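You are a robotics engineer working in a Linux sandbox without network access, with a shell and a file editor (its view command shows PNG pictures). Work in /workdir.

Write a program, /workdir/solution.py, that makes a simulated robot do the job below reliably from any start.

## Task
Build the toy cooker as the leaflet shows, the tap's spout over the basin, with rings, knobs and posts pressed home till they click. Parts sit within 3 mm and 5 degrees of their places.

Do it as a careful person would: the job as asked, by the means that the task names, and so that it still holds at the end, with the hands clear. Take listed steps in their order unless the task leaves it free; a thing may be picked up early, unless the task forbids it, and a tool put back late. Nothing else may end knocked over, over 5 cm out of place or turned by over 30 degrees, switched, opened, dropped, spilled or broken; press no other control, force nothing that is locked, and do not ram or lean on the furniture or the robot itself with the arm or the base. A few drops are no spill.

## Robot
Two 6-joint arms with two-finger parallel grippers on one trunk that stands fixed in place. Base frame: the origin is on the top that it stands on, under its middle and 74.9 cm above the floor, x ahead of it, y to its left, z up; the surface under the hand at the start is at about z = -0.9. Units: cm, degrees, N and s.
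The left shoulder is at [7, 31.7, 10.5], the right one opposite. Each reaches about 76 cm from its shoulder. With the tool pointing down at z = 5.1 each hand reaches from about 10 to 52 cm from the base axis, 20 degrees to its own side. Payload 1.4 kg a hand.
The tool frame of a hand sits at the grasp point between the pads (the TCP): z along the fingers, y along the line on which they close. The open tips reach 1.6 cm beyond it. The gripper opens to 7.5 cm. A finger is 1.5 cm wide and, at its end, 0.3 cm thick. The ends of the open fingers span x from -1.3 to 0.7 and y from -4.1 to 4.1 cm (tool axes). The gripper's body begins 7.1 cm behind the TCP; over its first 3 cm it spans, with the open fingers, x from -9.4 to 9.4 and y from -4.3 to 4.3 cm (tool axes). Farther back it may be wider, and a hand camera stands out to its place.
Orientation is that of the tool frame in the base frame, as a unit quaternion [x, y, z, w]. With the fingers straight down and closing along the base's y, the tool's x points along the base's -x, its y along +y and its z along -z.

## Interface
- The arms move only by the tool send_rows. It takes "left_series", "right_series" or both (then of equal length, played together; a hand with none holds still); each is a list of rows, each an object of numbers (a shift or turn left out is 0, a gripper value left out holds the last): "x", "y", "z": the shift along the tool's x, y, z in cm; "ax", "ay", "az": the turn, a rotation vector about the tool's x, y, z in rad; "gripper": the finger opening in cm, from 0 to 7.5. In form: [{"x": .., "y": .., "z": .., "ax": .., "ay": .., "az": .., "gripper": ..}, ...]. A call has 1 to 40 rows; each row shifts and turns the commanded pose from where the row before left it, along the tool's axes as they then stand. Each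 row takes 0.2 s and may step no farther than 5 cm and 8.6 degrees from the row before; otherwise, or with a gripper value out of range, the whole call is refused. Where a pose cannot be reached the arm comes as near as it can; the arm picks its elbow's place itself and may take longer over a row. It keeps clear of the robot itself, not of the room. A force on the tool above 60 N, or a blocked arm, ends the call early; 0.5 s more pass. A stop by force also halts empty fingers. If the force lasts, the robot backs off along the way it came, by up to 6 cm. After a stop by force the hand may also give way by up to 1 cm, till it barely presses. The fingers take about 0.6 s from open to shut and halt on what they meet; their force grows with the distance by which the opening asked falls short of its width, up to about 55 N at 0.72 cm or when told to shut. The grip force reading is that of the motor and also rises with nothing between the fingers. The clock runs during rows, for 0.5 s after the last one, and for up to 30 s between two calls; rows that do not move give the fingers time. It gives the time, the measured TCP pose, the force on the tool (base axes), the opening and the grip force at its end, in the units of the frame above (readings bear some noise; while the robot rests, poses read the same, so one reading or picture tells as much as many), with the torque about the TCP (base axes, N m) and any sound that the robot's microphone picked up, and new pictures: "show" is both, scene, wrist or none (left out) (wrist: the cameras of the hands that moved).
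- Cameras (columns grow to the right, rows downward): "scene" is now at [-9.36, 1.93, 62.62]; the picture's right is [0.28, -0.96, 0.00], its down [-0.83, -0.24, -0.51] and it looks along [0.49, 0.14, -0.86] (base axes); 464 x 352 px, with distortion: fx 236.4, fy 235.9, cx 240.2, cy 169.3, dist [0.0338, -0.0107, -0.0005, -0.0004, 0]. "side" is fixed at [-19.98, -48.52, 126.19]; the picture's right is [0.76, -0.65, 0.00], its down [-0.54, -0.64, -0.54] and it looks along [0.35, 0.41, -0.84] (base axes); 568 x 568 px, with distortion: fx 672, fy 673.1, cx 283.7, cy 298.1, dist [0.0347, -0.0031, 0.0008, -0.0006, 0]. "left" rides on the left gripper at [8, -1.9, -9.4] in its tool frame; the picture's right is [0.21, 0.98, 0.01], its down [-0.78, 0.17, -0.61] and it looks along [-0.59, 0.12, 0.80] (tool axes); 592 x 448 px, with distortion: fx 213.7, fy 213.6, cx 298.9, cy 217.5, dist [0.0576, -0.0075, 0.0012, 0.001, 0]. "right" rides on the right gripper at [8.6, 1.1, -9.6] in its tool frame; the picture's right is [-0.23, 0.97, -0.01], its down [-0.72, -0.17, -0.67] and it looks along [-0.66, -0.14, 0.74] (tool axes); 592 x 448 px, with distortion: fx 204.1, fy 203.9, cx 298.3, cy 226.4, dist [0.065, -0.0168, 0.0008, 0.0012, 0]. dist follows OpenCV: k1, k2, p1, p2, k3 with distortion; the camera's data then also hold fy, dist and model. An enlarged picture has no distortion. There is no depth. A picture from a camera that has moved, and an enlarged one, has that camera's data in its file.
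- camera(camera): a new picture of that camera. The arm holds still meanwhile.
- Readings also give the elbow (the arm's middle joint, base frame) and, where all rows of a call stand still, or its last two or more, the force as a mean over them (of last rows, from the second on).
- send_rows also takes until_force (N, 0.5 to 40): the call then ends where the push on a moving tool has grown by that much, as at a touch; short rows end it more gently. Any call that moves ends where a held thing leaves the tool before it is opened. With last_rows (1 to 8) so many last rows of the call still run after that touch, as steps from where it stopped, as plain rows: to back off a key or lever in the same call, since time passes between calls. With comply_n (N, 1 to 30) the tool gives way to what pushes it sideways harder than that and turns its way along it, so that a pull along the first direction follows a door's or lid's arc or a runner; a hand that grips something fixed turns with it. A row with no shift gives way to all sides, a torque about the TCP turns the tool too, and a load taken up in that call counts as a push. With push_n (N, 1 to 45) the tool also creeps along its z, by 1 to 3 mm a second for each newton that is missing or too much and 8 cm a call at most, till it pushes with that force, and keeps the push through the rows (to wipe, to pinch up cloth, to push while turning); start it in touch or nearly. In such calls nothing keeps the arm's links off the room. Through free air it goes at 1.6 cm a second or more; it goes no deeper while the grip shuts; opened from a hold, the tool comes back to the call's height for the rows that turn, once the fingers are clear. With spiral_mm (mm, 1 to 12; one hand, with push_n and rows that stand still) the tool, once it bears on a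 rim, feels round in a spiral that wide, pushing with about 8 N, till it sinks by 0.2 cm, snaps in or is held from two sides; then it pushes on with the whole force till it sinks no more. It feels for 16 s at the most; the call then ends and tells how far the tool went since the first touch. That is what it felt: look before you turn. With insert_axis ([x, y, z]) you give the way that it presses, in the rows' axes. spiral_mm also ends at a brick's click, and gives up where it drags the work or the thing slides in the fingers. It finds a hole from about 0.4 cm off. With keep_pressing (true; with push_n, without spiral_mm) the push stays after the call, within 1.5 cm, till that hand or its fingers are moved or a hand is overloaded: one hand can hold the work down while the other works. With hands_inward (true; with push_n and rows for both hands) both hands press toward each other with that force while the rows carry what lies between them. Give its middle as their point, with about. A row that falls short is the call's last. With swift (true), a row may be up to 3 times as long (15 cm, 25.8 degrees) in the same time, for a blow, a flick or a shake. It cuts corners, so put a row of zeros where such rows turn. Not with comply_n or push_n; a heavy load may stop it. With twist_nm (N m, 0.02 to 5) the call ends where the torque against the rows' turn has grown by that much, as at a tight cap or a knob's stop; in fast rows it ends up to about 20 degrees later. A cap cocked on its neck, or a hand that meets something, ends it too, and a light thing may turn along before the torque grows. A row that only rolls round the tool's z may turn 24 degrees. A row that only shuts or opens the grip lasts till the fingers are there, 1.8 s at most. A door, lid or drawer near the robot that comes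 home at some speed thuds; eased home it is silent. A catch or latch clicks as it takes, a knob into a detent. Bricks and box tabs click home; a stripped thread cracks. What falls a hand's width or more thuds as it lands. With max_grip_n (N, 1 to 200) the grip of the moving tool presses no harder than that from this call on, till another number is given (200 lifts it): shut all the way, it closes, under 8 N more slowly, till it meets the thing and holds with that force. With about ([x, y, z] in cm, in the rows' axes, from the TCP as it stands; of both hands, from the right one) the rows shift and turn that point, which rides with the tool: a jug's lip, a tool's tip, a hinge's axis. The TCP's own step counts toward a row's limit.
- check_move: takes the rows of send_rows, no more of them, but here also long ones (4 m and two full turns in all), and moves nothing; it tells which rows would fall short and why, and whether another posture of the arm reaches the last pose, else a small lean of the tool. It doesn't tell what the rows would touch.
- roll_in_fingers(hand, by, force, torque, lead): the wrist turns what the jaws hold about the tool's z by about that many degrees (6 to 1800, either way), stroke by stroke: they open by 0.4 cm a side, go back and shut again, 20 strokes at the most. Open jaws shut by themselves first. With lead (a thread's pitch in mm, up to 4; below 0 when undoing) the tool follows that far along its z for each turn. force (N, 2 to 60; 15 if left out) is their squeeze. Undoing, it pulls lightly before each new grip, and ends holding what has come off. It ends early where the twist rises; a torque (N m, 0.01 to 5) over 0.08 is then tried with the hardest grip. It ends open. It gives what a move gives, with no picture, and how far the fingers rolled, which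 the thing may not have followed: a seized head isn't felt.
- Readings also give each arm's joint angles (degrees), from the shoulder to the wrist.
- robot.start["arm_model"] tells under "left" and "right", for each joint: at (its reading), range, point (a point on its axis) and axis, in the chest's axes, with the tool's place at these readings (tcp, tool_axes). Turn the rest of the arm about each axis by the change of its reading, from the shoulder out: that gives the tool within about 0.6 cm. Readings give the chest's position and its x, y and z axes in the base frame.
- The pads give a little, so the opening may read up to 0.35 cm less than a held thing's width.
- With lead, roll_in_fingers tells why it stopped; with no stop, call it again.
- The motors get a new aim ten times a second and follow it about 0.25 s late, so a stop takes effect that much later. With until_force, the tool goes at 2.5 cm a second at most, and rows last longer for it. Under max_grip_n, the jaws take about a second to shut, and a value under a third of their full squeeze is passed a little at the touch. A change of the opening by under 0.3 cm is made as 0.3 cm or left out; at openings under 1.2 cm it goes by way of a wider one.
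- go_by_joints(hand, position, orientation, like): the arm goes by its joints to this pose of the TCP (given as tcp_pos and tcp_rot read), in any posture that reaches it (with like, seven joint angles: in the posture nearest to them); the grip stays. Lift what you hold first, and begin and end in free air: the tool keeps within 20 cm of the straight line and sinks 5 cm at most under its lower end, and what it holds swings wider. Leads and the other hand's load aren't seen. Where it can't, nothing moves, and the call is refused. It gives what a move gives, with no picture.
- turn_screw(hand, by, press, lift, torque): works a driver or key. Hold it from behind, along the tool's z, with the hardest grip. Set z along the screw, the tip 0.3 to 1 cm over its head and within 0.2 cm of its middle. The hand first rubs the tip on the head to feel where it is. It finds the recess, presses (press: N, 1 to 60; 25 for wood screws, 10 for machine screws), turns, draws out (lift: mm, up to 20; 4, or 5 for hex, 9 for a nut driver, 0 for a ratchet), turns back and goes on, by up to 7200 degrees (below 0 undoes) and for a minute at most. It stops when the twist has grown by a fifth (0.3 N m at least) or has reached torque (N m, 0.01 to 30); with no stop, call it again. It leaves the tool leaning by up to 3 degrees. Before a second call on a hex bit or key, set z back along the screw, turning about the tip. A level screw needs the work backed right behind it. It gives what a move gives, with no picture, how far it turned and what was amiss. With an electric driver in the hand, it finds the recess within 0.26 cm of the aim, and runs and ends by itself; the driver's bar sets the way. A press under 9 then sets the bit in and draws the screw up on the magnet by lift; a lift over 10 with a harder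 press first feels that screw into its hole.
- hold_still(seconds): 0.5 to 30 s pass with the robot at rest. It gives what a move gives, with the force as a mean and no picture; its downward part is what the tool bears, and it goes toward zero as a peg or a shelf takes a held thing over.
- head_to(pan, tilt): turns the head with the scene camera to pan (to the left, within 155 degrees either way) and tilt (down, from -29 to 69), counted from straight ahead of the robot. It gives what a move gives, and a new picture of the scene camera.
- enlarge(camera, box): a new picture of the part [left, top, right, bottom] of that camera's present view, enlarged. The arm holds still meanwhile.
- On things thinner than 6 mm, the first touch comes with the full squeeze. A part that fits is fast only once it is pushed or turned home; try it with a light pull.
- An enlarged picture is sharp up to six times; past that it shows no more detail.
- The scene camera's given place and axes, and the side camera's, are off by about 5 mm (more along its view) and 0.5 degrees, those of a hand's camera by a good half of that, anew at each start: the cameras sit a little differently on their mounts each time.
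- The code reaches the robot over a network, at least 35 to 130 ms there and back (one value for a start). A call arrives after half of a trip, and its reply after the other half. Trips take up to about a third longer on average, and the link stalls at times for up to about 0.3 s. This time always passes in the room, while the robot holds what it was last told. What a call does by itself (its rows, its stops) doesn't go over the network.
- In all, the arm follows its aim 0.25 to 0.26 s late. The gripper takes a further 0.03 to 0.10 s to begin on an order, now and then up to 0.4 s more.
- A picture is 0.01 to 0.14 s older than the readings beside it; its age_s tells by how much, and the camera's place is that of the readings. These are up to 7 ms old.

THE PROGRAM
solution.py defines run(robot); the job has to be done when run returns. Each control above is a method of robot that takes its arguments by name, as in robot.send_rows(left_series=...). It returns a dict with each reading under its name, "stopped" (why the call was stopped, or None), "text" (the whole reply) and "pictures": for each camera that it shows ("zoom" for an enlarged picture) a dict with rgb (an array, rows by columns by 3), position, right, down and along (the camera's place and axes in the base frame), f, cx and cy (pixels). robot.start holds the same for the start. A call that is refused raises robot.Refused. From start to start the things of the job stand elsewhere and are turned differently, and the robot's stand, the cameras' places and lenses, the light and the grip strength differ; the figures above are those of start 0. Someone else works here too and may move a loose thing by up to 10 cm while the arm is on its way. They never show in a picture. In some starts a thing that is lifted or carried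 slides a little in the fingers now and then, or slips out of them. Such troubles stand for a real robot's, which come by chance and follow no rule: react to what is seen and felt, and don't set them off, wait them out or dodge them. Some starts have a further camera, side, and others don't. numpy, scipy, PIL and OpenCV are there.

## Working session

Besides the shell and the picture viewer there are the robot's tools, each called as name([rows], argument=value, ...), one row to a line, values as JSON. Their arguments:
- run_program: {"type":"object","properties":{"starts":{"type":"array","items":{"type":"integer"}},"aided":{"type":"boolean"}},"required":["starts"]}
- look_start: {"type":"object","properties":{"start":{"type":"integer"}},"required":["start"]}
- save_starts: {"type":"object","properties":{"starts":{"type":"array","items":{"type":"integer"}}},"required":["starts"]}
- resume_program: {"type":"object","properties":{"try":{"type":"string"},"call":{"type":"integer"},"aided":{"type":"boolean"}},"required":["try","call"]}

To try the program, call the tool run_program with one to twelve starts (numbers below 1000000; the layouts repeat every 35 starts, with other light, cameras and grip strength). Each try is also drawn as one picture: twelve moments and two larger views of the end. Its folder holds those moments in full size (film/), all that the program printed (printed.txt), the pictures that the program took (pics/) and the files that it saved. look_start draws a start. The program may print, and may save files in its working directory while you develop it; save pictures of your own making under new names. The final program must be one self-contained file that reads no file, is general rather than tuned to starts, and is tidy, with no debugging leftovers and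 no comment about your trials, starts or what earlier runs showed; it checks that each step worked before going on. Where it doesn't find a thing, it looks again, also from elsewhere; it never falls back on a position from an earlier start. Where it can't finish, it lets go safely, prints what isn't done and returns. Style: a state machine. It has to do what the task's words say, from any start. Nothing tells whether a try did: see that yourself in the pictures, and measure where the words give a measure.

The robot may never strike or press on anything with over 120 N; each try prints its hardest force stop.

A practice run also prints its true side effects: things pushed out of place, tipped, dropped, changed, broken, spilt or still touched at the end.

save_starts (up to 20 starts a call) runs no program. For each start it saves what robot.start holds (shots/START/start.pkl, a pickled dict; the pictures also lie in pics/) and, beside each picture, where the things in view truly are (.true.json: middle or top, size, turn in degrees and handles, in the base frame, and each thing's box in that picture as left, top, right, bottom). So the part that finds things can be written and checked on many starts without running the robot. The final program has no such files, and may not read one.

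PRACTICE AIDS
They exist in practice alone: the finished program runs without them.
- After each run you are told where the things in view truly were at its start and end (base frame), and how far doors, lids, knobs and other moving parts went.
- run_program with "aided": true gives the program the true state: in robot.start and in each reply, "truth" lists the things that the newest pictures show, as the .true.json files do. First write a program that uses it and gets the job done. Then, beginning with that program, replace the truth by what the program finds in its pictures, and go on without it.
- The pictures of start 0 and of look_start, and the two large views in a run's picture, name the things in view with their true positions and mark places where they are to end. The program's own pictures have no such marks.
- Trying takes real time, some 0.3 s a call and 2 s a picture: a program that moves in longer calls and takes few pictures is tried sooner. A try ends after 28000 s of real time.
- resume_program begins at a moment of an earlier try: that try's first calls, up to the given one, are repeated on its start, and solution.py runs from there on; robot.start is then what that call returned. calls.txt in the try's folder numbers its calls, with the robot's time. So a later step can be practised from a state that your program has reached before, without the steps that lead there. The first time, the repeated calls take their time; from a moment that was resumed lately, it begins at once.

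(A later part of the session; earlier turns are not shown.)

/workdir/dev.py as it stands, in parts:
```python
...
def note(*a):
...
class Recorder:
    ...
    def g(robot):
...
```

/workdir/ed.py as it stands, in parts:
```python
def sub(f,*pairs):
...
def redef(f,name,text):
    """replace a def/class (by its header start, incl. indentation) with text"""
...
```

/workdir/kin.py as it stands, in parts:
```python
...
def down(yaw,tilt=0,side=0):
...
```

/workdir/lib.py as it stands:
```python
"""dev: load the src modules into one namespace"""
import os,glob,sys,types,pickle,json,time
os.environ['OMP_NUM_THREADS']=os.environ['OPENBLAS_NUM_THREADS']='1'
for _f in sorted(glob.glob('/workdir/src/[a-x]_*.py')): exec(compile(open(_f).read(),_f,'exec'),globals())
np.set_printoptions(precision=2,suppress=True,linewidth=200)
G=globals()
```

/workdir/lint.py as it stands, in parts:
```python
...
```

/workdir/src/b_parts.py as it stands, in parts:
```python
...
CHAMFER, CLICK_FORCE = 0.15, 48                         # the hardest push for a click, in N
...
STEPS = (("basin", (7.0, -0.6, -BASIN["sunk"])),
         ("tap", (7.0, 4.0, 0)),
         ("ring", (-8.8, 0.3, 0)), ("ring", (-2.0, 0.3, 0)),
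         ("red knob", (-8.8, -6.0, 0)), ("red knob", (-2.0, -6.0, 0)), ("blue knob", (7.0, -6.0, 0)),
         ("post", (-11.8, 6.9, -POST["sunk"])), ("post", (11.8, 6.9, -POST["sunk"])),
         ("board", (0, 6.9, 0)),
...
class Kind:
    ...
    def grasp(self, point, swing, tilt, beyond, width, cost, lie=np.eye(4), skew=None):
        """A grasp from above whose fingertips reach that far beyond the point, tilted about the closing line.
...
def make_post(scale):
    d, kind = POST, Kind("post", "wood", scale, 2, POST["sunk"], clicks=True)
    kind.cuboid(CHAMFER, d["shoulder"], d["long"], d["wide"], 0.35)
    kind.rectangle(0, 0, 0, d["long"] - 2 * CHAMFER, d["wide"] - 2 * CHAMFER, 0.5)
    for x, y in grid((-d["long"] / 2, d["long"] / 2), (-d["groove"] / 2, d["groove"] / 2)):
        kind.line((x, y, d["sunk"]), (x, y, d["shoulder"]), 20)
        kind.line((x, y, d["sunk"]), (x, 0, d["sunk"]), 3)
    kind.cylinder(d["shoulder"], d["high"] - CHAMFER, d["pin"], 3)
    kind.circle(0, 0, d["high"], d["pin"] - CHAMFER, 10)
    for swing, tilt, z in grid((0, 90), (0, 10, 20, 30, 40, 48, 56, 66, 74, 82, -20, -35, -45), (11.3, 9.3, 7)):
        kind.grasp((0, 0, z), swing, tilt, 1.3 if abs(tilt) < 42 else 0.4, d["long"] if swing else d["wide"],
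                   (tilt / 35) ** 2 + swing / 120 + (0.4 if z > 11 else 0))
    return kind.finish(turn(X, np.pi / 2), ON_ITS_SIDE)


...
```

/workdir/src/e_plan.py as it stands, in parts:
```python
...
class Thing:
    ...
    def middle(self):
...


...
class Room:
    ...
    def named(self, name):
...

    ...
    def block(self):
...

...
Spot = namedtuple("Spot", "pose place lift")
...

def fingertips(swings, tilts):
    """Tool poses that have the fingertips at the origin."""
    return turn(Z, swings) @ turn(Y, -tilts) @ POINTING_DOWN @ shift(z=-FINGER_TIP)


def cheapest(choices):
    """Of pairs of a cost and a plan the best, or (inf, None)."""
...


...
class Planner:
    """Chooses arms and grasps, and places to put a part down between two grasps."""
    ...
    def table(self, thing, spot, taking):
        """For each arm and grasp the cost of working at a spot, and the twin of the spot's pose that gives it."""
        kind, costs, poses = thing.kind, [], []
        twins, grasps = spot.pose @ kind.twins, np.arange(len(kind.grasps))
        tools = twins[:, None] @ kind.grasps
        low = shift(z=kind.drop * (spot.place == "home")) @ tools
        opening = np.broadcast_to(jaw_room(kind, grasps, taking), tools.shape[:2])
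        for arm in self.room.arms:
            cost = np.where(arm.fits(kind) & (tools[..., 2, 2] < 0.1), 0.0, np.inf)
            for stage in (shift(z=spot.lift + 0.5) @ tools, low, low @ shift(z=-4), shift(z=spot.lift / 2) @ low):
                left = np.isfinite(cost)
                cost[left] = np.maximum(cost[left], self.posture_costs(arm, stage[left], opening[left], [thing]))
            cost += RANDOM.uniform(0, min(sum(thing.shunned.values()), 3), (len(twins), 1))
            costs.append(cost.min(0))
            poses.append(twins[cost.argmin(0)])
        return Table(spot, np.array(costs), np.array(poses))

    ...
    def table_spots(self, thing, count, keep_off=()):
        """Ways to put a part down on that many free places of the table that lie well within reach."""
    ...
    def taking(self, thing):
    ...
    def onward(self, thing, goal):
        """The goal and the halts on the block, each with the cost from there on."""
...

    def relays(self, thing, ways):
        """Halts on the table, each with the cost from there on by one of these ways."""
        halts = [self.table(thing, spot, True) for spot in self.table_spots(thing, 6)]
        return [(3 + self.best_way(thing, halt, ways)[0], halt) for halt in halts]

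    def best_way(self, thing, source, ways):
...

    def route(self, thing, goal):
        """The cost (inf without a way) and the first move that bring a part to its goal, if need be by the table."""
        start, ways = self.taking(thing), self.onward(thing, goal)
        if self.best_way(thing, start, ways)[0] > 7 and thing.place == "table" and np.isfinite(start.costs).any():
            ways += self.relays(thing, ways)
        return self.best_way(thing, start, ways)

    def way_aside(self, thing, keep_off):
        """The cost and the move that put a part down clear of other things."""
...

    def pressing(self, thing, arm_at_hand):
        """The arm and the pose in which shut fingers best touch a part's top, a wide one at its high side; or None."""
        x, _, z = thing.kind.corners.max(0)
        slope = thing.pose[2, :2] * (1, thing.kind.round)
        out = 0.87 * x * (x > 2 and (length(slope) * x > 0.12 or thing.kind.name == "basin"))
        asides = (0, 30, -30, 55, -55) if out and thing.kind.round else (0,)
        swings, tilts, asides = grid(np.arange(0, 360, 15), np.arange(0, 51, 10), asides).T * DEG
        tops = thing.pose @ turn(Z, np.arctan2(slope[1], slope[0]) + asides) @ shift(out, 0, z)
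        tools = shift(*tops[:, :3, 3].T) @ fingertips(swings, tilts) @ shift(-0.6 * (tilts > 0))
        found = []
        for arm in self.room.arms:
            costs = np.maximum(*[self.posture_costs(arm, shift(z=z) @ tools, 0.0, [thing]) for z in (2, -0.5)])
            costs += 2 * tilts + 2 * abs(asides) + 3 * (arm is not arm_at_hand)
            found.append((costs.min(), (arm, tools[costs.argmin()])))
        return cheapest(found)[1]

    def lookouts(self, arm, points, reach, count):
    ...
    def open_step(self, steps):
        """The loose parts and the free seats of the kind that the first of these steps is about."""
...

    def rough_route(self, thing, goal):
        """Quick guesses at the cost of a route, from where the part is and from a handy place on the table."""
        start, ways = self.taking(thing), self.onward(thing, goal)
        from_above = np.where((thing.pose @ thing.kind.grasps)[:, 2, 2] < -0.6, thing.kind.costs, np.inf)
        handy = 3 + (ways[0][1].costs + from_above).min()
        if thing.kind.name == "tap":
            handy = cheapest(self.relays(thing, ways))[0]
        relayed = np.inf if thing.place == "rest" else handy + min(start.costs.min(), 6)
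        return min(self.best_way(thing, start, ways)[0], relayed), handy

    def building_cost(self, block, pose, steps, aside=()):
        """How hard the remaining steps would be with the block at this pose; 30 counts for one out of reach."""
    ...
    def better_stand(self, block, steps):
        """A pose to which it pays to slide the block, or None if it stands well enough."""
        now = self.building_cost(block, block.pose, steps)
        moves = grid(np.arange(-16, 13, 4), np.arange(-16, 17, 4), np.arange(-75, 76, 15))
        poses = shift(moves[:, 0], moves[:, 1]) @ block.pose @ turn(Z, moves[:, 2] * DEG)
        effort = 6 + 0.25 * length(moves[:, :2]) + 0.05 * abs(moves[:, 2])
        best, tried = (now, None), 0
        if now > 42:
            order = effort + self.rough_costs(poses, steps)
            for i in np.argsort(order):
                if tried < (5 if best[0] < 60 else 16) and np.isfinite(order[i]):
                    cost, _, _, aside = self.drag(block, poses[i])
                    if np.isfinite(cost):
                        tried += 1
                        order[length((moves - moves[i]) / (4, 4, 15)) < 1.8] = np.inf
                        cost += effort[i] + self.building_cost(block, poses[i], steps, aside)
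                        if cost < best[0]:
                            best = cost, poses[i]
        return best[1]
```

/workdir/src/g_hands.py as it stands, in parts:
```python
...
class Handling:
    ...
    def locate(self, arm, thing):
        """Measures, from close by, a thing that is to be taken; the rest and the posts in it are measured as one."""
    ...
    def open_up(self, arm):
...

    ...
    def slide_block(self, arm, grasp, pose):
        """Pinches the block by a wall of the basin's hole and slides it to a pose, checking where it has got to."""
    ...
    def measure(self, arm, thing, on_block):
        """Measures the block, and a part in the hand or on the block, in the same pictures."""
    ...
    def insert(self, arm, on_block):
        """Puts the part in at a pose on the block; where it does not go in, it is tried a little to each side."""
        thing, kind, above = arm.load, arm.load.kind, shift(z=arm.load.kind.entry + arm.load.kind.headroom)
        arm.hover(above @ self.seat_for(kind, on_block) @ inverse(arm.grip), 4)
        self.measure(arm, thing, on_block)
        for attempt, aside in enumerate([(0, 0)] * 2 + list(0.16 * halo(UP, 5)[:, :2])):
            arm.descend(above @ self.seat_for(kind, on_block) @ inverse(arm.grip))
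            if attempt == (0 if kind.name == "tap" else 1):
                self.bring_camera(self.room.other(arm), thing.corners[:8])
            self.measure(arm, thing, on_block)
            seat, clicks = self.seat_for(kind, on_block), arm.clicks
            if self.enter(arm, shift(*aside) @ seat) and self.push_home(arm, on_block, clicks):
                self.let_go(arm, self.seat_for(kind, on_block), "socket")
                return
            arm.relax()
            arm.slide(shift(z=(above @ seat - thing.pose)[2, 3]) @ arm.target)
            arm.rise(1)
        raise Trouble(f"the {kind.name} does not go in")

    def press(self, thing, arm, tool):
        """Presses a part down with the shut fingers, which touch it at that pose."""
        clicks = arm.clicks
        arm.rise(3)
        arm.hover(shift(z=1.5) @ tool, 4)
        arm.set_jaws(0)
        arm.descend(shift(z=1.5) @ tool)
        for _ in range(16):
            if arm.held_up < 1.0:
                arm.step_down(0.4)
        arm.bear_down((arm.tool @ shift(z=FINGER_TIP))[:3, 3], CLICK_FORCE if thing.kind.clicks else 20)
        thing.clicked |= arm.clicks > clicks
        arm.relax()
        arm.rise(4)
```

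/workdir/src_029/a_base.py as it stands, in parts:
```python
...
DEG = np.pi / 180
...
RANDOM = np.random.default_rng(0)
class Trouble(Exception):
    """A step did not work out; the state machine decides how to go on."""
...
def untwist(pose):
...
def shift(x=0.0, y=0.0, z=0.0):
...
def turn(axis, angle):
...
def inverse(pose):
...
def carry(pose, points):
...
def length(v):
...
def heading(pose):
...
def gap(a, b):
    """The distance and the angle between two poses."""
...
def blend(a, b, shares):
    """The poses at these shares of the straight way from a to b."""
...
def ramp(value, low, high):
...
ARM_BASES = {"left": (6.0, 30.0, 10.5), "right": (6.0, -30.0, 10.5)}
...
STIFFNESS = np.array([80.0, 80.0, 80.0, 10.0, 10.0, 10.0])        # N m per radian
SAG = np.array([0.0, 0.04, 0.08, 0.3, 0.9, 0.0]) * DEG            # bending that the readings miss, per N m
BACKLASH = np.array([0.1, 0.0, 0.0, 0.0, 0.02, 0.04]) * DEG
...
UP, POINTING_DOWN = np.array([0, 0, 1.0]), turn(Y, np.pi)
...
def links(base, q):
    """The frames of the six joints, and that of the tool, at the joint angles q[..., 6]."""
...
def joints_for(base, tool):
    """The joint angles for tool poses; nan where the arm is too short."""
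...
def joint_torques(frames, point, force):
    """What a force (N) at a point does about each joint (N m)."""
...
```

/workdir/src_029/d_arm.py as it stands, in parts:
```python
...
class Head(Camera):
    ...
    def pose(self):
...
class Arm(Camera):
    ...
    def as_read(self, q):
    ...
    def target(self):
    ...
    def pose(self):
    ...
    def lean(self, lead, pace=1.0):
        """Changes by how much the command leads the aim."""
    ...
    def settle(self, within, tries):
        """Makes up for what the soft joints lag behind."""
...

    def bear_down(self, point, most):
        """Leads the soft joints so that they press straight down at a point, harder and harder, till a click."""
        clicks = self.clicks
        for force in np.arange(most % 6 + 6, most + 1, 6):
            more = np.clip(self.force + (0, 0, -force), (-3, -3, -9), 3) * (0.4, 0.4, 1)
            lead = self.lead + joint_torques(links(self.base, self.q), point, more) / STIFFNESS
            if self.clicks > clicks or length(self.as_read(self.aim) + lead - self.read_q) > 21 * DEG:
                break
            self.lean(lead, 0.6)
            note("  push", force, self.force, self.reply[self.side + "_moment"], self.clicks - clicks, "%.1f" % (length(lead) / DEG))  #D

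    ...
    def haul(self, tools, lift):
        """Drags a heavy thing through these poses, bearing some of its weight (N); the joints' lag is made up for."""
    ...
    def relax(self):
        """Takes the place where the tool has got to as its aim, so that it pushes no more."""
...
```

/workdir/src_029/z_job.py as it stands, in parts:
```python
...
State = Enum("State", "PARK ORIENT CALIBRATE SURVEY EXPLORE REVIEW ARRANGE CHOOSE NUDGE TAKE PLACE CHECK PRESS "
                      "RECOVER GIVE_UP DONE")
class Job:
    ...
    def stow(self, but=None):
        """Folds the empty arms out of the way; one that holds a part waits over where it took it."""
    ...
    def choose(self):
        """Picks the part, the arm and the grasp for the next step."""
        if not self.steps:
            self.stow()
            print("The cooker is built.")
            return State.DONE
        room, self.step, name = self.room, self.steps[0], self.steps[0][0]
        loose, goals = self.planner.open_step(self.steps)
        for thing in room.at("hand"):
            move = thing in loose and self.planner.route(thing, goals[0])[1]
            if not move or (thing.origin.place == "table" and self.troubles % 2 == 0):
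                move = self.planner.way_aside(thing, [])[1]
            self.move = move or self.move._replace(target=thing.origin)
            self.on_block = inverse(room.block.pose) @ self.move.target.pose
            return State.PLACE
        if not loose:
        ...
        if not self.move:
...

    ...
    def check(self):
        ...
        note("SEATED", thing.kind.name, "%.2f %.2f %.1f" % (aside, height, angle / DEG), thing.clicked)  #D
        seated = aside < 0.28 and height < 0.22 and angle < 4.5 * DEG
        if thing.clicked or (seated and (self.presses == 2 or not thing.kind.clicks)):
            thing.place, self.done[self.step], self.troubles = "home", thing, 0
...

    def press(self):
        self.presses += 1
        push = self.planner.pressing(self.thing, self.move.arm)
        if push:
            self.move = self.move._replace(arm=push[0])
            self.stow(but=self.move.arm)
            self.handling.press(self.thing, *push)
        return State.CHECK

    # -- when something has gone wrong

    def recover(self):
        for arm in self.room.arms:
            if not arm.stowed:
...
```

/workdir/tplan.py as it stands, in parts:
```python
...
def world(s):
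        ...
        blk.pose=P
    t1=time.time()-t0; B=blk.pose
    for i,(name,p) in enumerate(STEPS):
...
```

```bash
cd /workdir && ./py <<'E'
from ed import *
sub('a','''SAG = np.array(''','''MOST_LEAD = 21.5 * DEG                                            # with more, the arm counts as blocked
SAG = np.array(''')
redef('d','    def bear_down','''    def strength(self, q, point):
        """The hardest push straight down at a point that the soft joints can give in these postures, in N."""
        return MOST_LEAD / length(joint_torques(links(self.base, q), point, -UP) / STIFFNESS)

    def bear_down(self, point, most):
        """Leads the soft joints so that they press straight down at a point, harder and harder, till a click."""
        clicks = self.clicks
        for force in np.arange(most % 6 + 6, most + 1, 6):
            more = np.clip(self.force + (0, 0, -force), (-3, -3, -9), 3) * (0.4, 0.4, 1)
            leads = self.lead + np.linspace(0, joint_torques(links(self.base, self.q), point, more) / STIFFNESS, 9)[1:]
            leads = leads[length(self.as_read(self.aim) + leads - self.read_q) < MOST_LEAD]
            if self.clicks > clicks or len(leads) == 0:
                break
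            self.lean(leads[-1], 0.6)
            note("  push", force, self.force, self.reply[self.side + "_moment"], self.clicks - clicks, "%.0f" % self.strength(self.q, point), "%.1f" % (length(self.lead) / DEG))  #D
''')
sub('b','(0, 10, 20, 30, 40, 48, 56, 66, 74, 82, -20, -35, -45), (11.3, 9.3, 7)):','(0, 10, 18, 25, 32, 40, 48, 56, 66, 74, 82, -20, -35, -45), (11.3, 9.3, 7)):')
sub('e','''def fingertips(swings, tilts):''','''def weakness(arm, tools, point):
    """A cost for each tool pose that grows as the arm can press less hard at a point."""
    return ramp(arm.strength(np.nan_to_num(joints_for(arm.base, tools)), point), CLICK_FORCE, 15)


def remoteness(block, poses):
    """A cost for each pose of the block that grows where a post would stand too far out to be pressed hard."""
    seats = carry(poses, block.kind.scale * np.array([place for name, place in STEPS if name == "post"]))
    reach = np.min([length(seats[..., :2] - base[:2]) for base in ARM_BASES.values()], 0)
    return 2 * (reach - 44).clip(0).sum(-1)


def fingertips(swings, tilts):''',
'''            cost += RANDOM.uniform(0, min(sum(''','''            if kind.clicks and spot.place == "home":
                cost += 2 * weakness(arm, tools, spot.pose[:3, 3])
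            cost += RANDOM.uniform(0, min(sum(''',
'''            found.append((costs.min(), (arm, tools[costs.argmin()])))
        return cheapest(found)[1]
''','''            costs += 12 * thing.kind.clicks * weakness(arm, tools, thing.middle)
            found.append((costs.min(), (arm, tools[costs.argmin()])))
        return cheapest(found)[1]

    def gripping(self, thing):
        """The move with the grasp in which a part can be pressed hardest where it stands; or None."""
        table = self.table(thing, Spot(thing.pose, "home", 0), True)
        for arm, costs, poses in zip(self.room.arms, table.costs, table.poses):
            costs += 6 * weakness(arm, poses @ thing.kind.grasps, thing.middle)
        return self.best_way(thing, table, [(0, table)])[1]
''',
'now = self.building_cost(block, block.pose, steps)','now = self.building_cost(block, block.pose, steps) + remoteness(block, block.pose)',
'+ 0.05 * abs(moves[:, 2])','+ 0.05 * abs(moves[:, 2]) + remoteness(block, poses)')
sub('g','''    def press(self, thing, arm, tool):''','''    def press_in_grip(self, thing, move):
        """Takes hold of a part where it stands, and presses it down."""
        arm, clicks, thing.pose = move.arm, move.arm.clicks, move.source
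        self.grasp(arm, thing, move.grasp)
        if abs(arm.opening - thing.kind.widths[move.grasp]) < 0.45:
            arm.bear_down(thing.middle, CLICK_FORCE)
            thing.clicked = arm.clicks > clicks
            arm.relax()
        self.open_up(arm)

    def press(self, thing, arm, tool):''')
redef('z','    def press','''    def press(self):
        """Presses a part with the fingertips; a post, whose top is slender, is first tried in a stronger grasp."""
        self.presses += 1
        move = self.thing.kind.name == "post" and self.presses == 1 and self.planner.gripping(self.thing)
        push = not move and self.planner.pressing(self.thing, self.move.arm)
        self.move = move or (self.move._replace(arm=push[0]) if push else self.move)
        self.stow(but=self.move.arm)
        if move:
            self.handling.press_in_grip(self.thing, move)
        elif push:
            self.handling.press(self.thing, *push)
        return State.CHECK
''')
sub('z','''        seated = aside < 0.28 and height < 0.22 and angle < 4.5 * DEG
''','''        leeway = 0.1 * self.presses * (thing.kind.name == "board")      # its foot is hard to see from above
        seated = aside < 0.28 and height < 0.22 + leeway and angle < 4.5 * DEG
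''','''            print("The cooker is built.")
''','''            silent = [part.kind.name for part in self.done.values() if part.kind.clicks and not part.clicked]
            print("All is in place, but not clicked home: " + ", ".join(silent) if silent else "The cooker is built.")
''')
E
python3 lint.py; grep -n "STAND\|haul\|drag\|width\|at grasp\|TROUBLE" runs/029_start64/notes.txt | head -48 | cut -c1-140
```

```text
undefined STOP in snapshot
undefined RESUME in run
undefined PATCH in run
57:[79 84] STAND [ 0. -8.] 75 7.296561399077184 2 ['plank', 'basin']
61:[90 86] at grasp [-0.   -0.01  0.07  0.15 -0.09  0.18]
62:[91 86] width 3.94 4.00 [ 0.   -0.01  0.08  0.15 -0.09  0.18]
72:[113 87] STAND [ 0. -8.] 75 4.296561399077184 2 ['basin']
76:[121 88] at grasp [-0.05  0.02  0.02 -0.05 -0.14  0.01]
77:[122 88] width 5.51 5.61 [ 0.01 -0.09  0.23  0.28  0.06  0.38]
88:[142 89] STAND [ 0. -8.] 75 1.2965613990771847 2 []
91:[155 90] at grasp [-0.04 -0.08  0.12  0.19  0.    0.39]
92:[156 90] width 4.29 4.55 [-0.02 -0.07  0.07  0.46  0.08  1.86]
93:[158 90]   haul [0.5  0.37 0.06 0.59 0.55 3.71] 2.8 4.26 [ 3.3  8.7 -2.1]
94:[159 90]   haul [-0.35  0.6   0.29 -0.65 -0.67  1.37] 5.3 4.23 [ 2.4  4.4 -8.4]
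95:[160 90]   haul [-0.44  0.53  0.29 -0.7  -1.12  1.23] 5.9 4.23 [ -2.    0.9 -11.2]
96:[161 90]   haul [-0.49  0.47  0.25 -0.68 -1.25  0.85] 6.4 4.23 [ 2.8  6.5 -7.4]
97:[162 90]   haul [-0.44  0.22  0.2  -0.22 -1.28  0.96] 7.0 4.23 [ 3.3  6.3 -7.1]
98:[163 90]   haul [-0.29 -0.12  0.05  0.19 -1.04  0.48] 7.7 4.23 [  2.4   4.4 -10. ]
99:[164 90]   haul [-0.14 -0.22 -0.03  0.32 -0.33  0.9 ] 8.1 4.23 [ -3.8   0.5 -10.9]
100:[165 90]   haul [-0.14 -0.05 -0.09  0.34 -0.15  1.06] 8.5 4.23 [ 1.1  4.8 -9. ]
101:[166 90]   haul [-0.32  0.06 -0.08  0.02 -0.77  1.03] 9.0 4.23 [ 1.4  6.1 -9.8]
102:[167 90]   haul [-0.34  0.1  -0.2   0.12 -0.71  0.39] 9.8 4.23 [ 7.6  8.8 -6.9]
103:[168 90]   haul [-0.3   0.02 -0.21 -0.01 -0.69  0.49] 10.1 4.26 [ 0.9  5.4 -8. ]
104:[169 90]   haul [-0.32  0.1  -0.28  0.06 -0.61  0.39] 10.4 4.26 [-1.3  5.3 -6.5]
105:[170 90]   haul [-0.27  0.18 -0.36 -0.07 -0.4   0.3 ] 10.7 4.29 [-1.6  4.9 -5.8]
106:[171 90]   haul [-0.18  0.29 -0.48 -0.13 -0.63  0.45] 10.9 4.32 [-1.4  4.5 -4.9]
107:[172 90]   haul [-0.16  0.35 -0.53 -0.5  -0.36  0.28] 11.3 4.35 [-3.3  4.9 -4. ]
108:[173 90]   haul [-0.08  0.42 -0.6  -0.8  -0.16  0.53] 11.4 4.35 [-4.8  5.  -1.9]
109:[174 90]   haul [ 0.    0.44 -0.68 -0.94  0.36  0.69] 11.6 4.41 [-5.5  3.5 -0.4]
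110:[175 90]   haul [ 0.19  0.61 -0.74 -0.7   0.23  0.3 ] 11.8 4.58 [-2.   4.2  4.2]
111:[176 90]   haul [ 0.17  0.57 -0.69 -1.08  0.72  0.02] 12.0 4.58 [-7.5  2.3  3.4]
112:[177 90]   haul [ 0.11  0.52 -0.71 -1.06  0.62 -0.15] 12.0 4.58 [-0.7  4.6  9.8]
113:[178 90]   haul [ 0.15  0.54 -0.64 -1.15  0.56 -0.13] 12.2 4.58 [-9.6 -1.1  7. ]
116:[182 91] drag [ -0.83   1.74 -15.45] [-1.52 -0.39 -0.65 -6.83  0.62 -7.14] 4.23 [-0.7 -0.2 -1.2]
117:[184 91]   haul [-0.    0.38  0.22  0.62  0.4   4.51] 3.3 4.26 [ 2.2  3.2 -5.9]
119:[185 91] TROUBLE stopped in row 8 (right hand): the held thing left the tool; the commanded pose is now the measured one
135:[209 121] at grasp [-0.01 -0.01 -0.06  0.09 -0.14 -0.03]
136:[210 121] width 5.51 5.61 [ 0.08  0.03  0.21  0.09 -0.01  0.09]
171:[260 126] at grasp [ 0.06  0.04  0.04 -0.03 -0.33  0.1 ]
172:[261 126] width 4.23 4.39 [0.11 0.03 0.07 0.02 0.16 0.28]
189:[293 130] at grasp [ 0.02  0.04  0.07  0.12 -0.02  0.07]
190:[294 130] width 4.23 4.39 [-0.01  0.04  0.07  0.11 -0.13  0.09]
230:[360 135] at grasp [-0.02  0.08 -0.   -0.08 -0.2  -0.29]
231:[361 135] width 5.28 5.41 [-0.05  0.09 -0.02 -0.08 -0.2  -0.25]
267:[412 138] at grasp [-0.05 -0.06  0.11  0.1  -0.03 -0.16]
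268:[413 138] width 5.25 5.41 [-0.06 -0.03  0.11 -0.12  0.01 -0.16]
302:[459 142] at grasp [ 0.05 -0.02  0.04 -0.08  0.03 -0.03]
303:[460 142] width 2.67 2.80 [ 0.1  -0.06  0.1   0.11  0.27 -0.04]
344:[512 145] at grasp [ 0.01  0.07  0.01 -0.    0.11 -0.25]
345:[513 145] width 2.67 2.80 [ 0.07  0.08  0.03 -0.01  0.21 -0.15]
386:[565 148] at grasp [ 0.06  0.04  0.04  0.06  0.25 -0.1 ]
```

```bash
cd /workdir && for d in runs/029_* runs/022_* runs/018_*; do grep "STAND.*\[\]\|] drag \|TROUBLE.*left the tool" $d/notes.txt | cut -c1-112 | sed "s/^/${d:5:3}_${d:14} /; s/  */ /g; s/\(\.[0-9][0-9]\)[0-9]*/\1/g"; done; grep -n "def make_block" -A28 src/b_parts.py | grep -i -B2 -A3 grasp
```

```text
029_59 [137 64] STAND [-16. 8.] -0 0.04 0 []
029_59 [170 65] drag [-0.01 -0.4 -0.19] [-0.15 -0.08 -0.14 0.25 0.21 -0.22] 4.07 [-0.3 -2.4 -2.5]
029_63 [98 62] STAND [-4. 4.] -15 2.32 7 []
029_63 [126 63] drag [-0.09 0.39 -0.21] [-0.39 0.21 -0.19 -0.38 0.19 0.06] 4.53 [ 6.5 -2.6 1.9]
029_64 [142 89] STAND [ 0. -8.] 75 1.29 2 []
029_64 [182 91] drag [ -0.83 1.74 -15.45] [-1.52 -0.39 -0.65 -6.83 0.62 -7.14] 4.23 [-0.7 -0.2 -1.2]
029_64 [185 91] TROUBLE stopped in row 8 (right hand): the held thing left the tool; the commanded pose is now the meas
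029_66 [80 56] STAND [ 0. -4.] 30 0.23 5 []
029_66 [109 57] drag [ 0.28 0.44 -2.46] [-0.01 0.11 -0.11 -0.86 0.33 -1.95] 4.15 [ 0.8 -0.8 -1.1]
029_88 [173 66] STAND [12. -4.] -75 0.10 0 []
029_88 [214 67] drag [ 0.16 -0.45 1.81] [ 0.04 -0.08 -0.19 0.3 0.3 1.25] 4.62 [-2.7 0.4 -2.9]
022_53 [250 93] STAND [ 0. -8.] -0 0.05 0 []
022_53 [277 94] drag [0.01 0.04 0.44] [-0.01 -0.1 0.05 -0.64 -0.16 0.23] 4.58 [-1.9 1.1 -1.9]
022_54 [138 69] STAND [ 8. -4.] 60 0.25 0 []
022_54 [176 70] drag [ 0.18 -0.06 1.32] [-0.04 -0.11 -0.08 -0.09 -0.47 0.86] 4.2 [-3.7 0.4 -1.1]
022_55 [136 53] STAND [8. 8.] -45 0.12 5 []
022_55 [175 54] drag [-0.16 0.06 -0.76] [-0.1 0.15 -0.13 0.36 -0.34 -0.36] 4.32 [-1.7 -2.1 -0.6]
022_58 [110 52] STAND [-8. -4.] -30 0.02 0 []
022_58 [142 54] drag [ 0.25 -0.46 1.83] [-0.03 -0.06 0.04 0.29 0.25 1.57] 4.03 [-6.3 2.2 -2.1]
022_72 [103 68] STAND [-8. 0.] 75 2.14 11 []
022_72 [144 69] drag [-0.23 0.24 0.55] [-0.25 -0.12 -0.21 -0.47 0.03 0.13] 5.22 [ 0.1 1.5 -0.1]
022_74 [111 53] STAND [ 0. -4.] 75 0.40 0 []
022_74 [146 55] drag [ 0.53 2.29 -25.65] [ -1.95 -0.25 -1.11 1.82 1.44 -17.78] 4.64 [-0.6 0.4 1.7]
022_74 [151 55] TROUBLE stopped in row 7 (left hand): the held thing left the tool; the commanded pose is now the measu
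022_74 [165 71] STAND [-8. -8.] -0 0.32 5 []
022_74 [192 72] drag [ 1.19 2.95 -9.81] [-0.03 0.19 -1.2 -2.6 2.4 -7.2 ] 4.25 [ 1.3 -1.4 0.6]
022_74 [195 72] TROUBLE stopped in row 8 (left hand): the held thing left the tool; the commanded pose is now the measu
018_39 [108 49] STAND [ 0. -4.] 45 0.39 0 []
018_39 [134 50] drag [-0.71 -0.21 -4.38] [-0.69 -0.24 -0.73 -0.82 0.99 -3.18] 4.26 [ 3.4 -1.6 2.9]
018_39 [142 50] drag [-0.44 0.4 0.02] [-0.73 -0.27 -0.88 -1.88 -0. -1.93] 4.2 [-4.6 1.7 0.5]
018_40 [1296 132] TROUBLE stopped in row 33 (right hand): the held thing left the tool; the commanded pose is now the m
018_44 [160 79] STAND [0. 0.] 60 0.19 0 []
018_44 [186 80] drag [-0.61 -0.65 -2.98] [-0.66 -0.22 -0.86 -0.76 1.38 -2.2 ] 4.0 [ 1.7 -1.1 -0.4]
018_44 [194 80] drag [-0.37 0.03 0.68] [-0.66 -0.23 -0.96 -1.88 1.23 -0.98] 3.97 [-1.7 1.5 -0.6]
018_48 [79 45] STAND [0. 0.] 75 0.22 5 []
018_48 [108 46] drag [-0.18 0.55 -2.3 ] [-0.14 0.21 -0.53 0.05 -0. -2.15] 4.25 [-1.4 -0.2 -1.6]
018_50 [169 71] STAND [0. 0.] 45 0.23 0 []
018_50 [192 72] drag [ 0.08 0.2 -0.89] [-0.37 -0.13 -0.16 0.16 -0.88 -1.38] 4.29 [ 0.5 -1. 1.4]
018_51 [192 58] TROUBLE stopped in row 4 (left hand): the held thing left the tool; the commanded pose is now the measu
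170-            tips = np.array([x, y, -1.5]) + carry(turn(Z, toward * DEG), np.array([[wall - width / 2, 0, 0]]))[0]
171-            tips += (0.022 * tilt - 0.6) * turn(Z, swing * DEG)[:3, 0]
172-            kind.grasp(tips, swing, tilt, 0, width, cost + (tilt / 25) ** 2)
173-    return kind.finish(UPRIGHT)
174-
175-
176-def add_round_grasps(kind, low, high, radius):
177-    for tilt in (0, 8, 16, 24, 32, 40, 46, -10, -20, -30, -36):
178-        tip = low + (0.3 + 0.7 * abs(np.sin(tilt * DEG))) / kind.scale
```

```bash
cd /workdir && ./py <<'E'
from ed import *
redef('g','    def slide_block','''    def slide_block(self, arm, grasp, pose):
        """Pinches the block by a wall of the basin's hole and slides it to a pose; if it lags, takes hold anew."""
        block = self.room.block
        for _ in range(3):
            steps = int(np.dot(gap(block.pose, pose), (1, 15)) / 1.5)
            if steps == 0:
                break
            self.grasp(arm, block, grasp)
            if arm.opening < 2.5:
                raise Trouble("the fingers have no hold of the block")
            pose[2, 3], before = block.pose[2, 3], arm.tool
            way = blend(block.pose, pose, np.minimum(np.arange(1, steps + 4) / steps, 1))
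            arm.haul(shift(z=0.4) @ way @ inverse(block.pose) @ arm.target, 6)
            arm.relax()
            moved = arm.tool @ inverse(before) @ block.pose
            block.pose = shift(*moved[:2, 3], pose[2, 3]) @ turn(Z, heading(moved))
            self.open_up(arm)
            self.locate(arm, block)
            note("drag", untwist(inverse(pose) @ block.pose)[[0, 1, 5]] / (1, 1, DEG))  #D
''')
E
grep -n "putting it down" -B3 -A2 src/g_hands.py | cut -c1-100; python3 lint.py; ls runs/029_start64/st | grep "072\|014"; cat > r.py <<'E'
RESUME='/workdir/runs/029_start64/st/0727_PRESS.pkl'
def STOP(job): return job.state.name=='TAKE' and job.thing.kind.name=='plank' or job.troubles>3
E
python3 build.py dev r.py
```

```text
152-            self.locate(arm, block)
153-            note("drag", untwist(inverse(pose) @ block.pose)[[0, 1, 5]] / (1, 1, DEG))  #D
154-
155:    # -- putting it down
156-
157-    def guides(self, kind):
undefined STOP in snapshot
undefined RESUME in run
undefined PATCH in run
0014_CALIBRATE.pkl
0142_ARRANGE.pkl
0142_REVIEW.pkl
0724_CHECK.pkl
0727_PRESS.pkl
2707 lines
```

resume_program(try="029_start64", call=727, aided=true)

```text
start 64: the program ran to its end; ended at 1273 s after 104 calls; force stops 0; side effects: none; picture: runs/030_start64/film.png
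truly, at the start (base frame, cm): toy cooker block middle [39.3, 10.1, 3.1], turned -102.0 degrees; toy sink basin middle [31.2, -8.8, 0.5], turned 44.0 degrees; toy tap middle [23.6, 27.4, 0.1], turned 36.0 degrees; tiled back board middle [45.7, 39.2, 5.0], turned 57.0 degrees; red toy plank middle [42.3, -25.6, 0.0], turned -100.0 degrees; toy hob ring middle [12.7, -19.9, 0.0], turned -76.0 degrees; toy hob ring middle [16.8, 5.0, 0.0], turned -59.0 degrees; red toy knob middle [21.9, -21.5, 0.2], turned 36.0 degrees; red toy knob middle [19.9, -14.4, 0.2], turned -30.0 degrees; blue toy knob middle [25.3, -34.6, 0.2], turned 159.0 degrees; grooved post middle [46.5, 48.8, 7.0], turned 57.0 degrees; grooved post middle [37.2, 34.6, 7.0], turned 57.0 degrees; parts rest middle [43.7, 40.5, 0.3], turned -123.0 degrees; pencil case middle [51.6, -47.6, 2.1], turned -171.0 degrees; leaflet middle [66.1, -1.8, 12.9], turned -100.0 degrees
truly, at the end (base frame, cm): toy cooker block middle [39.8, 4.1, 3.1], turned -38.0 degrees; toy sink basin middle [44.9, -0.7, 5.2], turned 126.0 degrees; toy tap middle [47.0, 1.8, 7.3], turned -38.0 degrees; tiled back board middle [44.1, 9.6, 10.9], turned -38.0 degrees; red toy plank middle [50.0, -29.7, 0.0], turned -180.0 degrees; toy hob ring middle [33.1, 9.8, 6.5], turned 66.0 degrees; toy hob ring middle [38.5, 5.6, 6.5], turned -24.0 degrees; red toy knob middle [29.2, 4.8, 6.7], turned 88.0 degrees; red toy knob middle [34.6, 0.6, 6.7], turned -24.0 degrees; blue toy knob middle [41.6, -4.9, 6.7], turned -150.0 degrees; grooved post middle [34.8, 16.8, 10.7], turned -38.0 degrees; grooved post middle [53.4, 2.2, 10.7], turned -39.0 degrees
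```

```bash
cd /workdir; grep -v "  lower\|==\|locate\|measure" runs/030_start64/notes.txt | cut -c1-130 | head -60
```

```text
[742 1] at grasp [ 0.06 -0.02  0.12  0.05  0.44  0.05]
[743 1] width 1.71 1.80 [ 0.2  -0.03  0.22  0.08  0.35  0.21]
[744 1]   push 6 [ 2.3 -0.3  6. ] [0.05, 0.07, 0.02] 0 26 3.2
[745 1]   push 12 [ 0.4 -0.3  9.3] [-0.02, 0.04, -0.03] 0 26 7.3
[746 1]   push 18 [-1.3  0.7 18.9] [-0.03, -0.02, -0.01] 0 26 14.3
[747 1] HEARD snap
[747 1]   push 24 [ 0.4 -0.4 22.8] [-0.06, 0.02, -0.07] 1 26 19.0
[754 2] SEATED post 0.03 -0.05 0.5 True
[759 2] confirm rest 0.65
[760 2]   review tap 0.64 0.75
[760 2]   review basin 0.77 0.78
[760 2] CHOSE board 1.4 left 120 home tilt 34
[773 3] at grasp [-0.   -0.07  0.03  0.2  -0.01 -0.06]
[774 3] width 0.52 0.60 [-0.01 -0.04  0.08  0.21 -0.01 -0.11]
[778 4] rest stays 0.85 234 [ 0.04  0.1   0.04  0.02 -0.05 -0.01]
[787 5]   enter [-0.27  0.03  1.62 -0.04  1.41 -0.14] -0.47 [ 1.7 -1.1  1. ]
[788 5]   enter [-0.15  0.04  1.63  0.04  0.35  0.01] -0.44 [ 4.9 -1.7  3.4]
[789 5]   enter [-0.12  0.05  1.59  0.04  0.24  0.14] -0.41 [0.6 0.  0.5]
[790 5]   enter [ 0.12  0.05  1.55  0.04 -0.41  0.11] -0.41 [-1.1  0.1 -1.1]
[791 5]   enter [-0.06  0.01  1.46  0.02 -0.03  0.12] -0.41 [-2.   1.1 -2.7]
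[792 5]   enter [-0.01 -0.02  1.4  -0.06 -0.05  0.05] -0.29 [ 2.5 -0.3  1.3]
[793 5]   enter [ 0.05 -0.02  1.16 -0.09  0.06  0.02] -0.35 [1.4 0.7 0. ]
[794 5]   enter [-0.03 -0.01  0.81 -0.1   0.29  0.04] -0.50 [ 1.6 -1.6  0.5]
[795 5]   enter [ 0.06 -0.04  0.67  0.01 -0.18 -0.04] -0.49 [ 3.5 -1.6  2.9]
[796 5]   enter [ 0.03 -0.05  0.49 -0.   -0.19 -0.02] -0.49 [1.8 0.  1. ]
[797 5]   enter [-0.07 -0.04  0.32  0.01 -0.02  0.02] -0.48 [0.3 0.2 0.8]
[798 5]   enter [-0.03 -0.07  0.32 -0.02 -0.18 -0.03] -0.41 [-0.4  1.2 -0.6]
[799 5]   enter [-0.02 -0.    0.32  0.02 -0.12  0.03] -0.34 [-2.7  0.7 -3.6]
[800 5]   enter [ 0.09  0.01  0.34  0.06 -0.39  0.01] -0.15 [ 0.2 -0.4  0.1]
[801 5]   enter [ 0.01  0.03  0.16 -0.05  0.04 -0.24] -0.24 [-3.2  1.6 -2.3]
[802 5]   enter [ 0.01  0.07  0.17  0.06  0.07 -0.13] -0.05 [ 0.9 -0.6 -0.3]
[803 5]   enter [-0.04  0.1  -0.15  0.04  0.25  0.17] -0.29 [ 5.8 -2.5  2.8]
[804 5]   enter [ 0.    0.08 -0.27  0.12 -0.13 -0.06] -0.13 [ 3.4 -1.4  1.6]
[805 5]   enter [ 0.01  0.02 -0.83  0.08  0.35 -0.08] -0.37 [ 2.3 -0.2  0.5]
[826 6] SEATED board 0.01 0.05 0.2 False
[831 7]   review board 0.81 0.00
[831 7]   review tap 0.48 0.75
[831 7]   review basin 0.74 0.78
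[831 8] CHOSE plank 7.3 right 84 table tilt 10
```

```bash
cd /workdir && ./py <<'E'
from ed import *
sub('g','''inverse(arm.grip), 4)
        self.measure(arm, thing, on_block)
''','''inverse(arm.grip), 4)
        arm.settle(0.3, 1)
        self.measure(arm, thing, on_block)
''')
E
sed -i "s/    t1=time.time()-t0; B=blk.pose/    t1=time.time()-t0; B=blk.pose; pre+=' far%.0f'%(remoteness(blk,B)\/2)/" tplan.py
(OMP_NUM_THREADS=1 python3 tplan.py $(seq 0 2 34) > tmp/tp1.txt 2>&1 & OMP_NUM_THREADS=1 python3 tplan.py $(seq 1 2 33) > tmp/tp2.txt 2>&1; wait); cat tmp/tp1.txt tmp/tp2.txt | sort -n | sed 's/  */ /g'
```

```text
Still running in the background as job /tmp/bash_jobs.1000/bb2b6c1d39fc (pid 13536).
```

```bash
cd /workdir && cat /tmp/bash_jobs.1000/bb2b6c1d39fc/stdout | awk '{n=NF; printf "%s", $1; for(i=2;i<=n-12;i++) printf " %s",$i; print " |", $(n-10), "|", $(n-4), $(n-3), $(n-2), $(n-1), $n}'; grep -c '\*\*' /tmp/bash_jobs.1000/bb2b6c1d39fc/stdout
```

```text
0 77>45 l( 0, -4, 30) far0 | Lt13/93 | L1/18 L1/18 L2/34 Rt8/17 34/42s
1 119>57 l( 0, 8, 75) far0 | Lt18/92 | L2/32 L9/74 L2/48 L3/31 87/91s
2 73>48 r( -8, 4,-45)re far0 | **tap | L2/18 L2/18 R3/55 R3/38 104/106s
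3 40 far0 | Ls11/58 | L1/18 L2/25 L2/48 R3/38 8/12s
4 74>41 l( 0, -4, 45) far0 | Lt16/92 | L1/18 L2/18 L1/27 Rt7/17 37/43s
5 36 far0 | Lt9/108 | L1/18 L4/32 L2/34 R2/24 11/17s
6 47 far0 | Lt21/86 | L1/18 R4/48 R4/55 R2/24 31/36s
7 90>43 l( -4, -4, 60)rebl far0 | Lt13/78 | L1/18 L2/25 L1/34 L2/24 41/45s
8 34 far0 | L3/46 | L0/10 L2/18 L3/34 R3/38 7/9s
9 65>34 l( 0, 0,-75) far0 | Lt10/93 | L1/18 L1/18 L1/34 L3/31 38/54s
10 55 far3 | L12/58 | L1/18 L3/32 L2/34 Rt7/0 91/101s
11 42 far0 | Lt11/93 | L1/25 L2/10 L3/41 L2/31 29/33s
12 35 far0 | Lt14/93 | L2/25 L1/10 L2/34 R2/24 11/17s
13 65>33 l( 0, 0, 60) far0 | L7/57 | L1/18 L1/18 L2/34 R2/24 43/48s
14 56>45 l( 0, 0,-15) far0 | Lt15/93 | L1/18 L1/18 L2/27 Rt7/0 39/45s
15 69>43 l( 0, 0, 45)pl far0 | Lt14/73 | L1/18 L2/25 L1/34 L6/24 42/47s
16 40 far0 | Lt14/113 | L2/18 L1/18 L1/34 Rt7/0 9/14s
17 35 far0 | Lt12/108 | R1/18 R2/18 R1/27 R2/24 10/15s
18 90>38 l( 8,-12, 75)plre far0 | Lt13/108 | L1/25 L1/18 L1/34 L6/24 32/36s
19 83>36 l( 4, -4, 45) far0 | Ls8/45 | L1/18 L1/18 L1/27 L2/24 37/41s
20 79>35 r( 8, 8,-45)bata far0 | Ls7/45 | R2/18 L1/18 R1/34 R2/24 39/44s
21 37 far0 | Ls7/48 | L1/18 L1/18 L2/34 R5/45 10/13s
22 44 far0 | Lt14/78 | L1/18 L2/25 L2/34 R3/38 35/40s
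23 68>43 l( -8, 0,-30) far0 | L8/66 | L2/25 L1/18 L4/48 R3/38 41/46s
24 62>40 r(-12, 0, 45) far0 | Rt9/78 | L1/18 R2/32 L1/34 Rt7/0 42/48s
25 34 far0 | Rt9/78 | L1/18 L3/25 L2/34 R2/24 11/16s
26 47>37 r( 4, 4, 45) far0 | Rt9/92 | L1/18 R1/18 L1/34 **plank 40/45s
27 35 far0 | L6/58 | L2/18 L1/18 L1/27 L3/38 11/14s
28 53>36 l(-16, -4, 75) far0 | Lt14/78 | L2/25 L1/18 L3/34 R2/24 38/43s
29 73>41 r(-16, 0, 15)batari far0 | Lt12/92 | L1/18 L1/18 L2/48 R3/38 100/104s
30 83>60 l( -8, 0,-30)re far0 | Lt14/113 | L3/32 L1/18 L9/48 R5/45 80/84s
31 37 far0 | Ls11/54 | L1/18 L2/18 L1/27 R2/24 10/15s
32 42 far0 | Rt16/113 | R2/25 L3/18 R2/48 R2/24 35/39s
33 68>40 r( -4, -4, 45)ba far0 | Lt10/123 | L1/10 L2/25 L2/34 Rt7/0 39/44s
34 44 far2 | Lt16/65 | L1/18 L4/48 L1/34 L2/24 36/41s
2
```

```bash
cd /workdir && (OMP_NUM_THREADS=1 python3 ttapplan.py 0 2 > tmp/tp1.txt 2>&1 &) ; ./py <<'E'
from tplan import *
room,K,sc=world(26); pl=Planner(room); blk=room.block
print([(t.kind.name,t.middle[:2].round(0).tolist(),round(np.degrees(heading(t.pose)))) for t in room.things if t.kind.name in('block','plank','rest','leaflet')])
p=room.named('plank')[0]; print('take before',np.isfinite(pl.taking(p).costs).sum(1))
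blk.pose=shift(4,4)@blk.pose@turn(Z,45*DEG)
for i,(name,_) in enumerate(STEPS[:-1]):
    loose,goals=pl.open_step(STEPS[i:]); loose[0].pose=goals[0].pose; loose[0].place='home'
loose,goals=pl.open_step(STEPS[-1:]); g=pl.table(p,goals[0],False)
st=pl.taking(p)
print('take',np.isfinite(st.costs).sum(1),'goal',np.isfinite(g.costs).sum(1), pl.rough_route(p,goals[0]))
tl=np.degrees(np.arccos(-p.kind.grasps[:,2,2])).round()
for a in (0,1): print('goal tilts',a,sorted(set(tl[np.isfinite(g.costs[a])])),'take',sorted(set(tl[np.isfinite(st.costs[a])])))
sp=pl.table_spots(p,6); print(len(sp),{tuple(s.pose[:2,3]) for s in sp})
print([ (round(c,1),np.isfinite(h.costs).sum(1).tolist()) for c,h in pl.relays(p,[(0,g)])])
E
sleep 100; cat tmp/tp1.txt
```

```text
[('block', [21.0, -12.0], -78), ('plank', [58.0, -36.0], -90), ('rest', [37.0, 12.0], -81), ('leaflet', [58.0, 8.0], -88)]
take before [ 0 34]
take [ 0 34] goal [63  0] (np.float64(5.772187717726661), np.float64(3.843710217025931))
goal tilts 0 [np.float64(17.0), np.float64(18.0), np.float64(24.0), np.float64(25.0), np.float64(31.0), np.float64(32.0), np.float64(38.0), np.float64(39.0), np.float64(45.0)] take []
goal tilts 1 [] take [np.float64(7.0), np.float64(12.0), np.float64(17.0), np.float64(18.0), np.float64(25.0), np.float64(26.0), np.float64(32.0), np.float64(35.0), np.float64(39.0)]
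25 {(np.float64(41.0), np.float64(-24.0)), (np.float64(53.0), np.float64(-21.0)), (np.float64(29.0), np.float64(-45.0)), (np.float64(50.0), np.float64(-33.0)), (np.float64(41.0), np.float64(-42.0)), (np.float64(32.0), np.float64(-33.0))}
[(inf, [0, 105]), (inf, [0, 64]), (inf, [0, 33]), (inf, [0, 88]), (inf, [0, 146]), (inf, [0, 149]), (inf, [0, 135]), (inf, [0, 102]), (inf, [0, 104]), (inf, [0, 152]), (inf, [0, 120]), (inf, [0, 130]), (inf, [0, 83]), (inf, [0, 114]), (inf, [0, 139]), (inf, [0, 150]), (inf, [0, 152]), (inf, [0, 100]), (inf, [0, 113]), (inf, [0, 127]), (inf, [0, 152]), (inf, [0, 132]), (inf, [0, 137]), (inf, [0, 135]), (inf, [0, 99])]
2 (15,36) slid re **** start 0 push left [-5.    8.66] 1s L3>s 9 L218>h 2 99s
```

```bash
cd /workdir && ./py <<'E'
from ed import *
redef('e','    def relays','''    def relays(self, thing, ways, count=6):
        """Halts on the table, each with the cost from there on by one of these ways."""
        halts = [self.table(thing, spot, True) for spot in self.table_spots(thing, count)]
        return [(3 + self.best_way(thing, halt, ways)[0], halt) for halt in halts]
''')
redef('e','    def route','''    def route(self, thing, goal):
        """The cost (inf without a way) and the first move that bring a part to its goal, if need be by the table."""
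        start, ways = self.taking(thing), self.onward(thing, goal)
        for too_dear, count in (7, 6), (30, 20):
            if self.best_way(thing, start, ways)[0] > too_dear and thing.place == "table" and start.costs.min() < 99:
                ways += self.relays(thing, ways, count)
        return self.best_way(thing, start, ways)
''')
redef('e','    def rough_route','''    def rough_route(self, thing, goal):
        """Quick guesses at the cost of a route, from where the part is and from a handy place on the table."""
        start, ways = self.taking(thing), self.onward(thing, goal)
        direct = self.best_way(thing, start, ways)[0]
        if thing.place == "rest" or (direct < 7 and thing.kind.name != "tap"):
            return direct, direct + 3
        relays = self.relays(thing, ways)
        handy = cheapest(relays)[0]
        nudged = handy + (20 if start.costs.min() < 99 else 9)
        return min(self.best_way(thing, start, ways + relays)[0], nudged), handy + 3
''')
sub('e','if now > 42:','if now > 46:','(5 if best[0] < 60 else 16)','(5 if best[0] < 63 else 16)')
E
python3 lint.py | grep -v "STOP\|RESUME\|PATCH"; ./py <<'E'
from tplan import *
room,K,sc=world(26); pl=Planner(room); blk=room.block
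p=room.named('plank')[0]
blk.pose=shift(4,4)@blk.pose@turn(Z,45*DEG)
for i,(name,_) in enumerate(STEPS[:-1]):
    loose,goals=pl.open_step(STEPS[i:]); loose[0].pose=goals[0].pose; loose[0].place='home'
loose,goals=pl.open_step(STEPS[-1:]); t0=time.time(); c,m=pl.route(p,goals[0]); print(c,m and (m.arm.side,m.target.pose[:2,3]),time.time()-t0, pl.rough_route(p,goals[0]))
E
cat > tpall <<'E'
(OMP_NUM_THREADS=1 python3 tplan.py $(seq 0 2 34) > tmp/tp1.txt 2>&1 & OMP_NUM_THREADS=1 python3 tplan.py $(seq 1 2 33) > tmp/tp2.txt 2>&1; wait); cat tmp/tp1.txt tmp/tp2.txt | sort -n | awk '{n=NF; printf "%s", $1; for(i=2;i<=n-12;i++) printf " %s",$i; print " |", $(n-10), "|", $(n-4), $(n-3), $(n-2), $(n-1), $n}' > tmp/tp.txt; cat tmp/tp1.txt tmp/tp2.txt | grep -c '\*\*' >> tmp/tp.txt
E
(nohup bash tpall > /dev/null 2>&1 &) ; sleep 540
```

```text
11.979618512908146 ('right', array([14., 12.])) 4.9296040534973145 (inf, inf)
```

```bash
cd /workdir && for i in $(seq 56); do pgrep -f tplan.py >/dev/null || break; sleep 10; done; sleep 1; cat tmp/tp.txt | sed 's/ far0//'
```

```text
cat: tmp/tp.txt: No such file or directory
```

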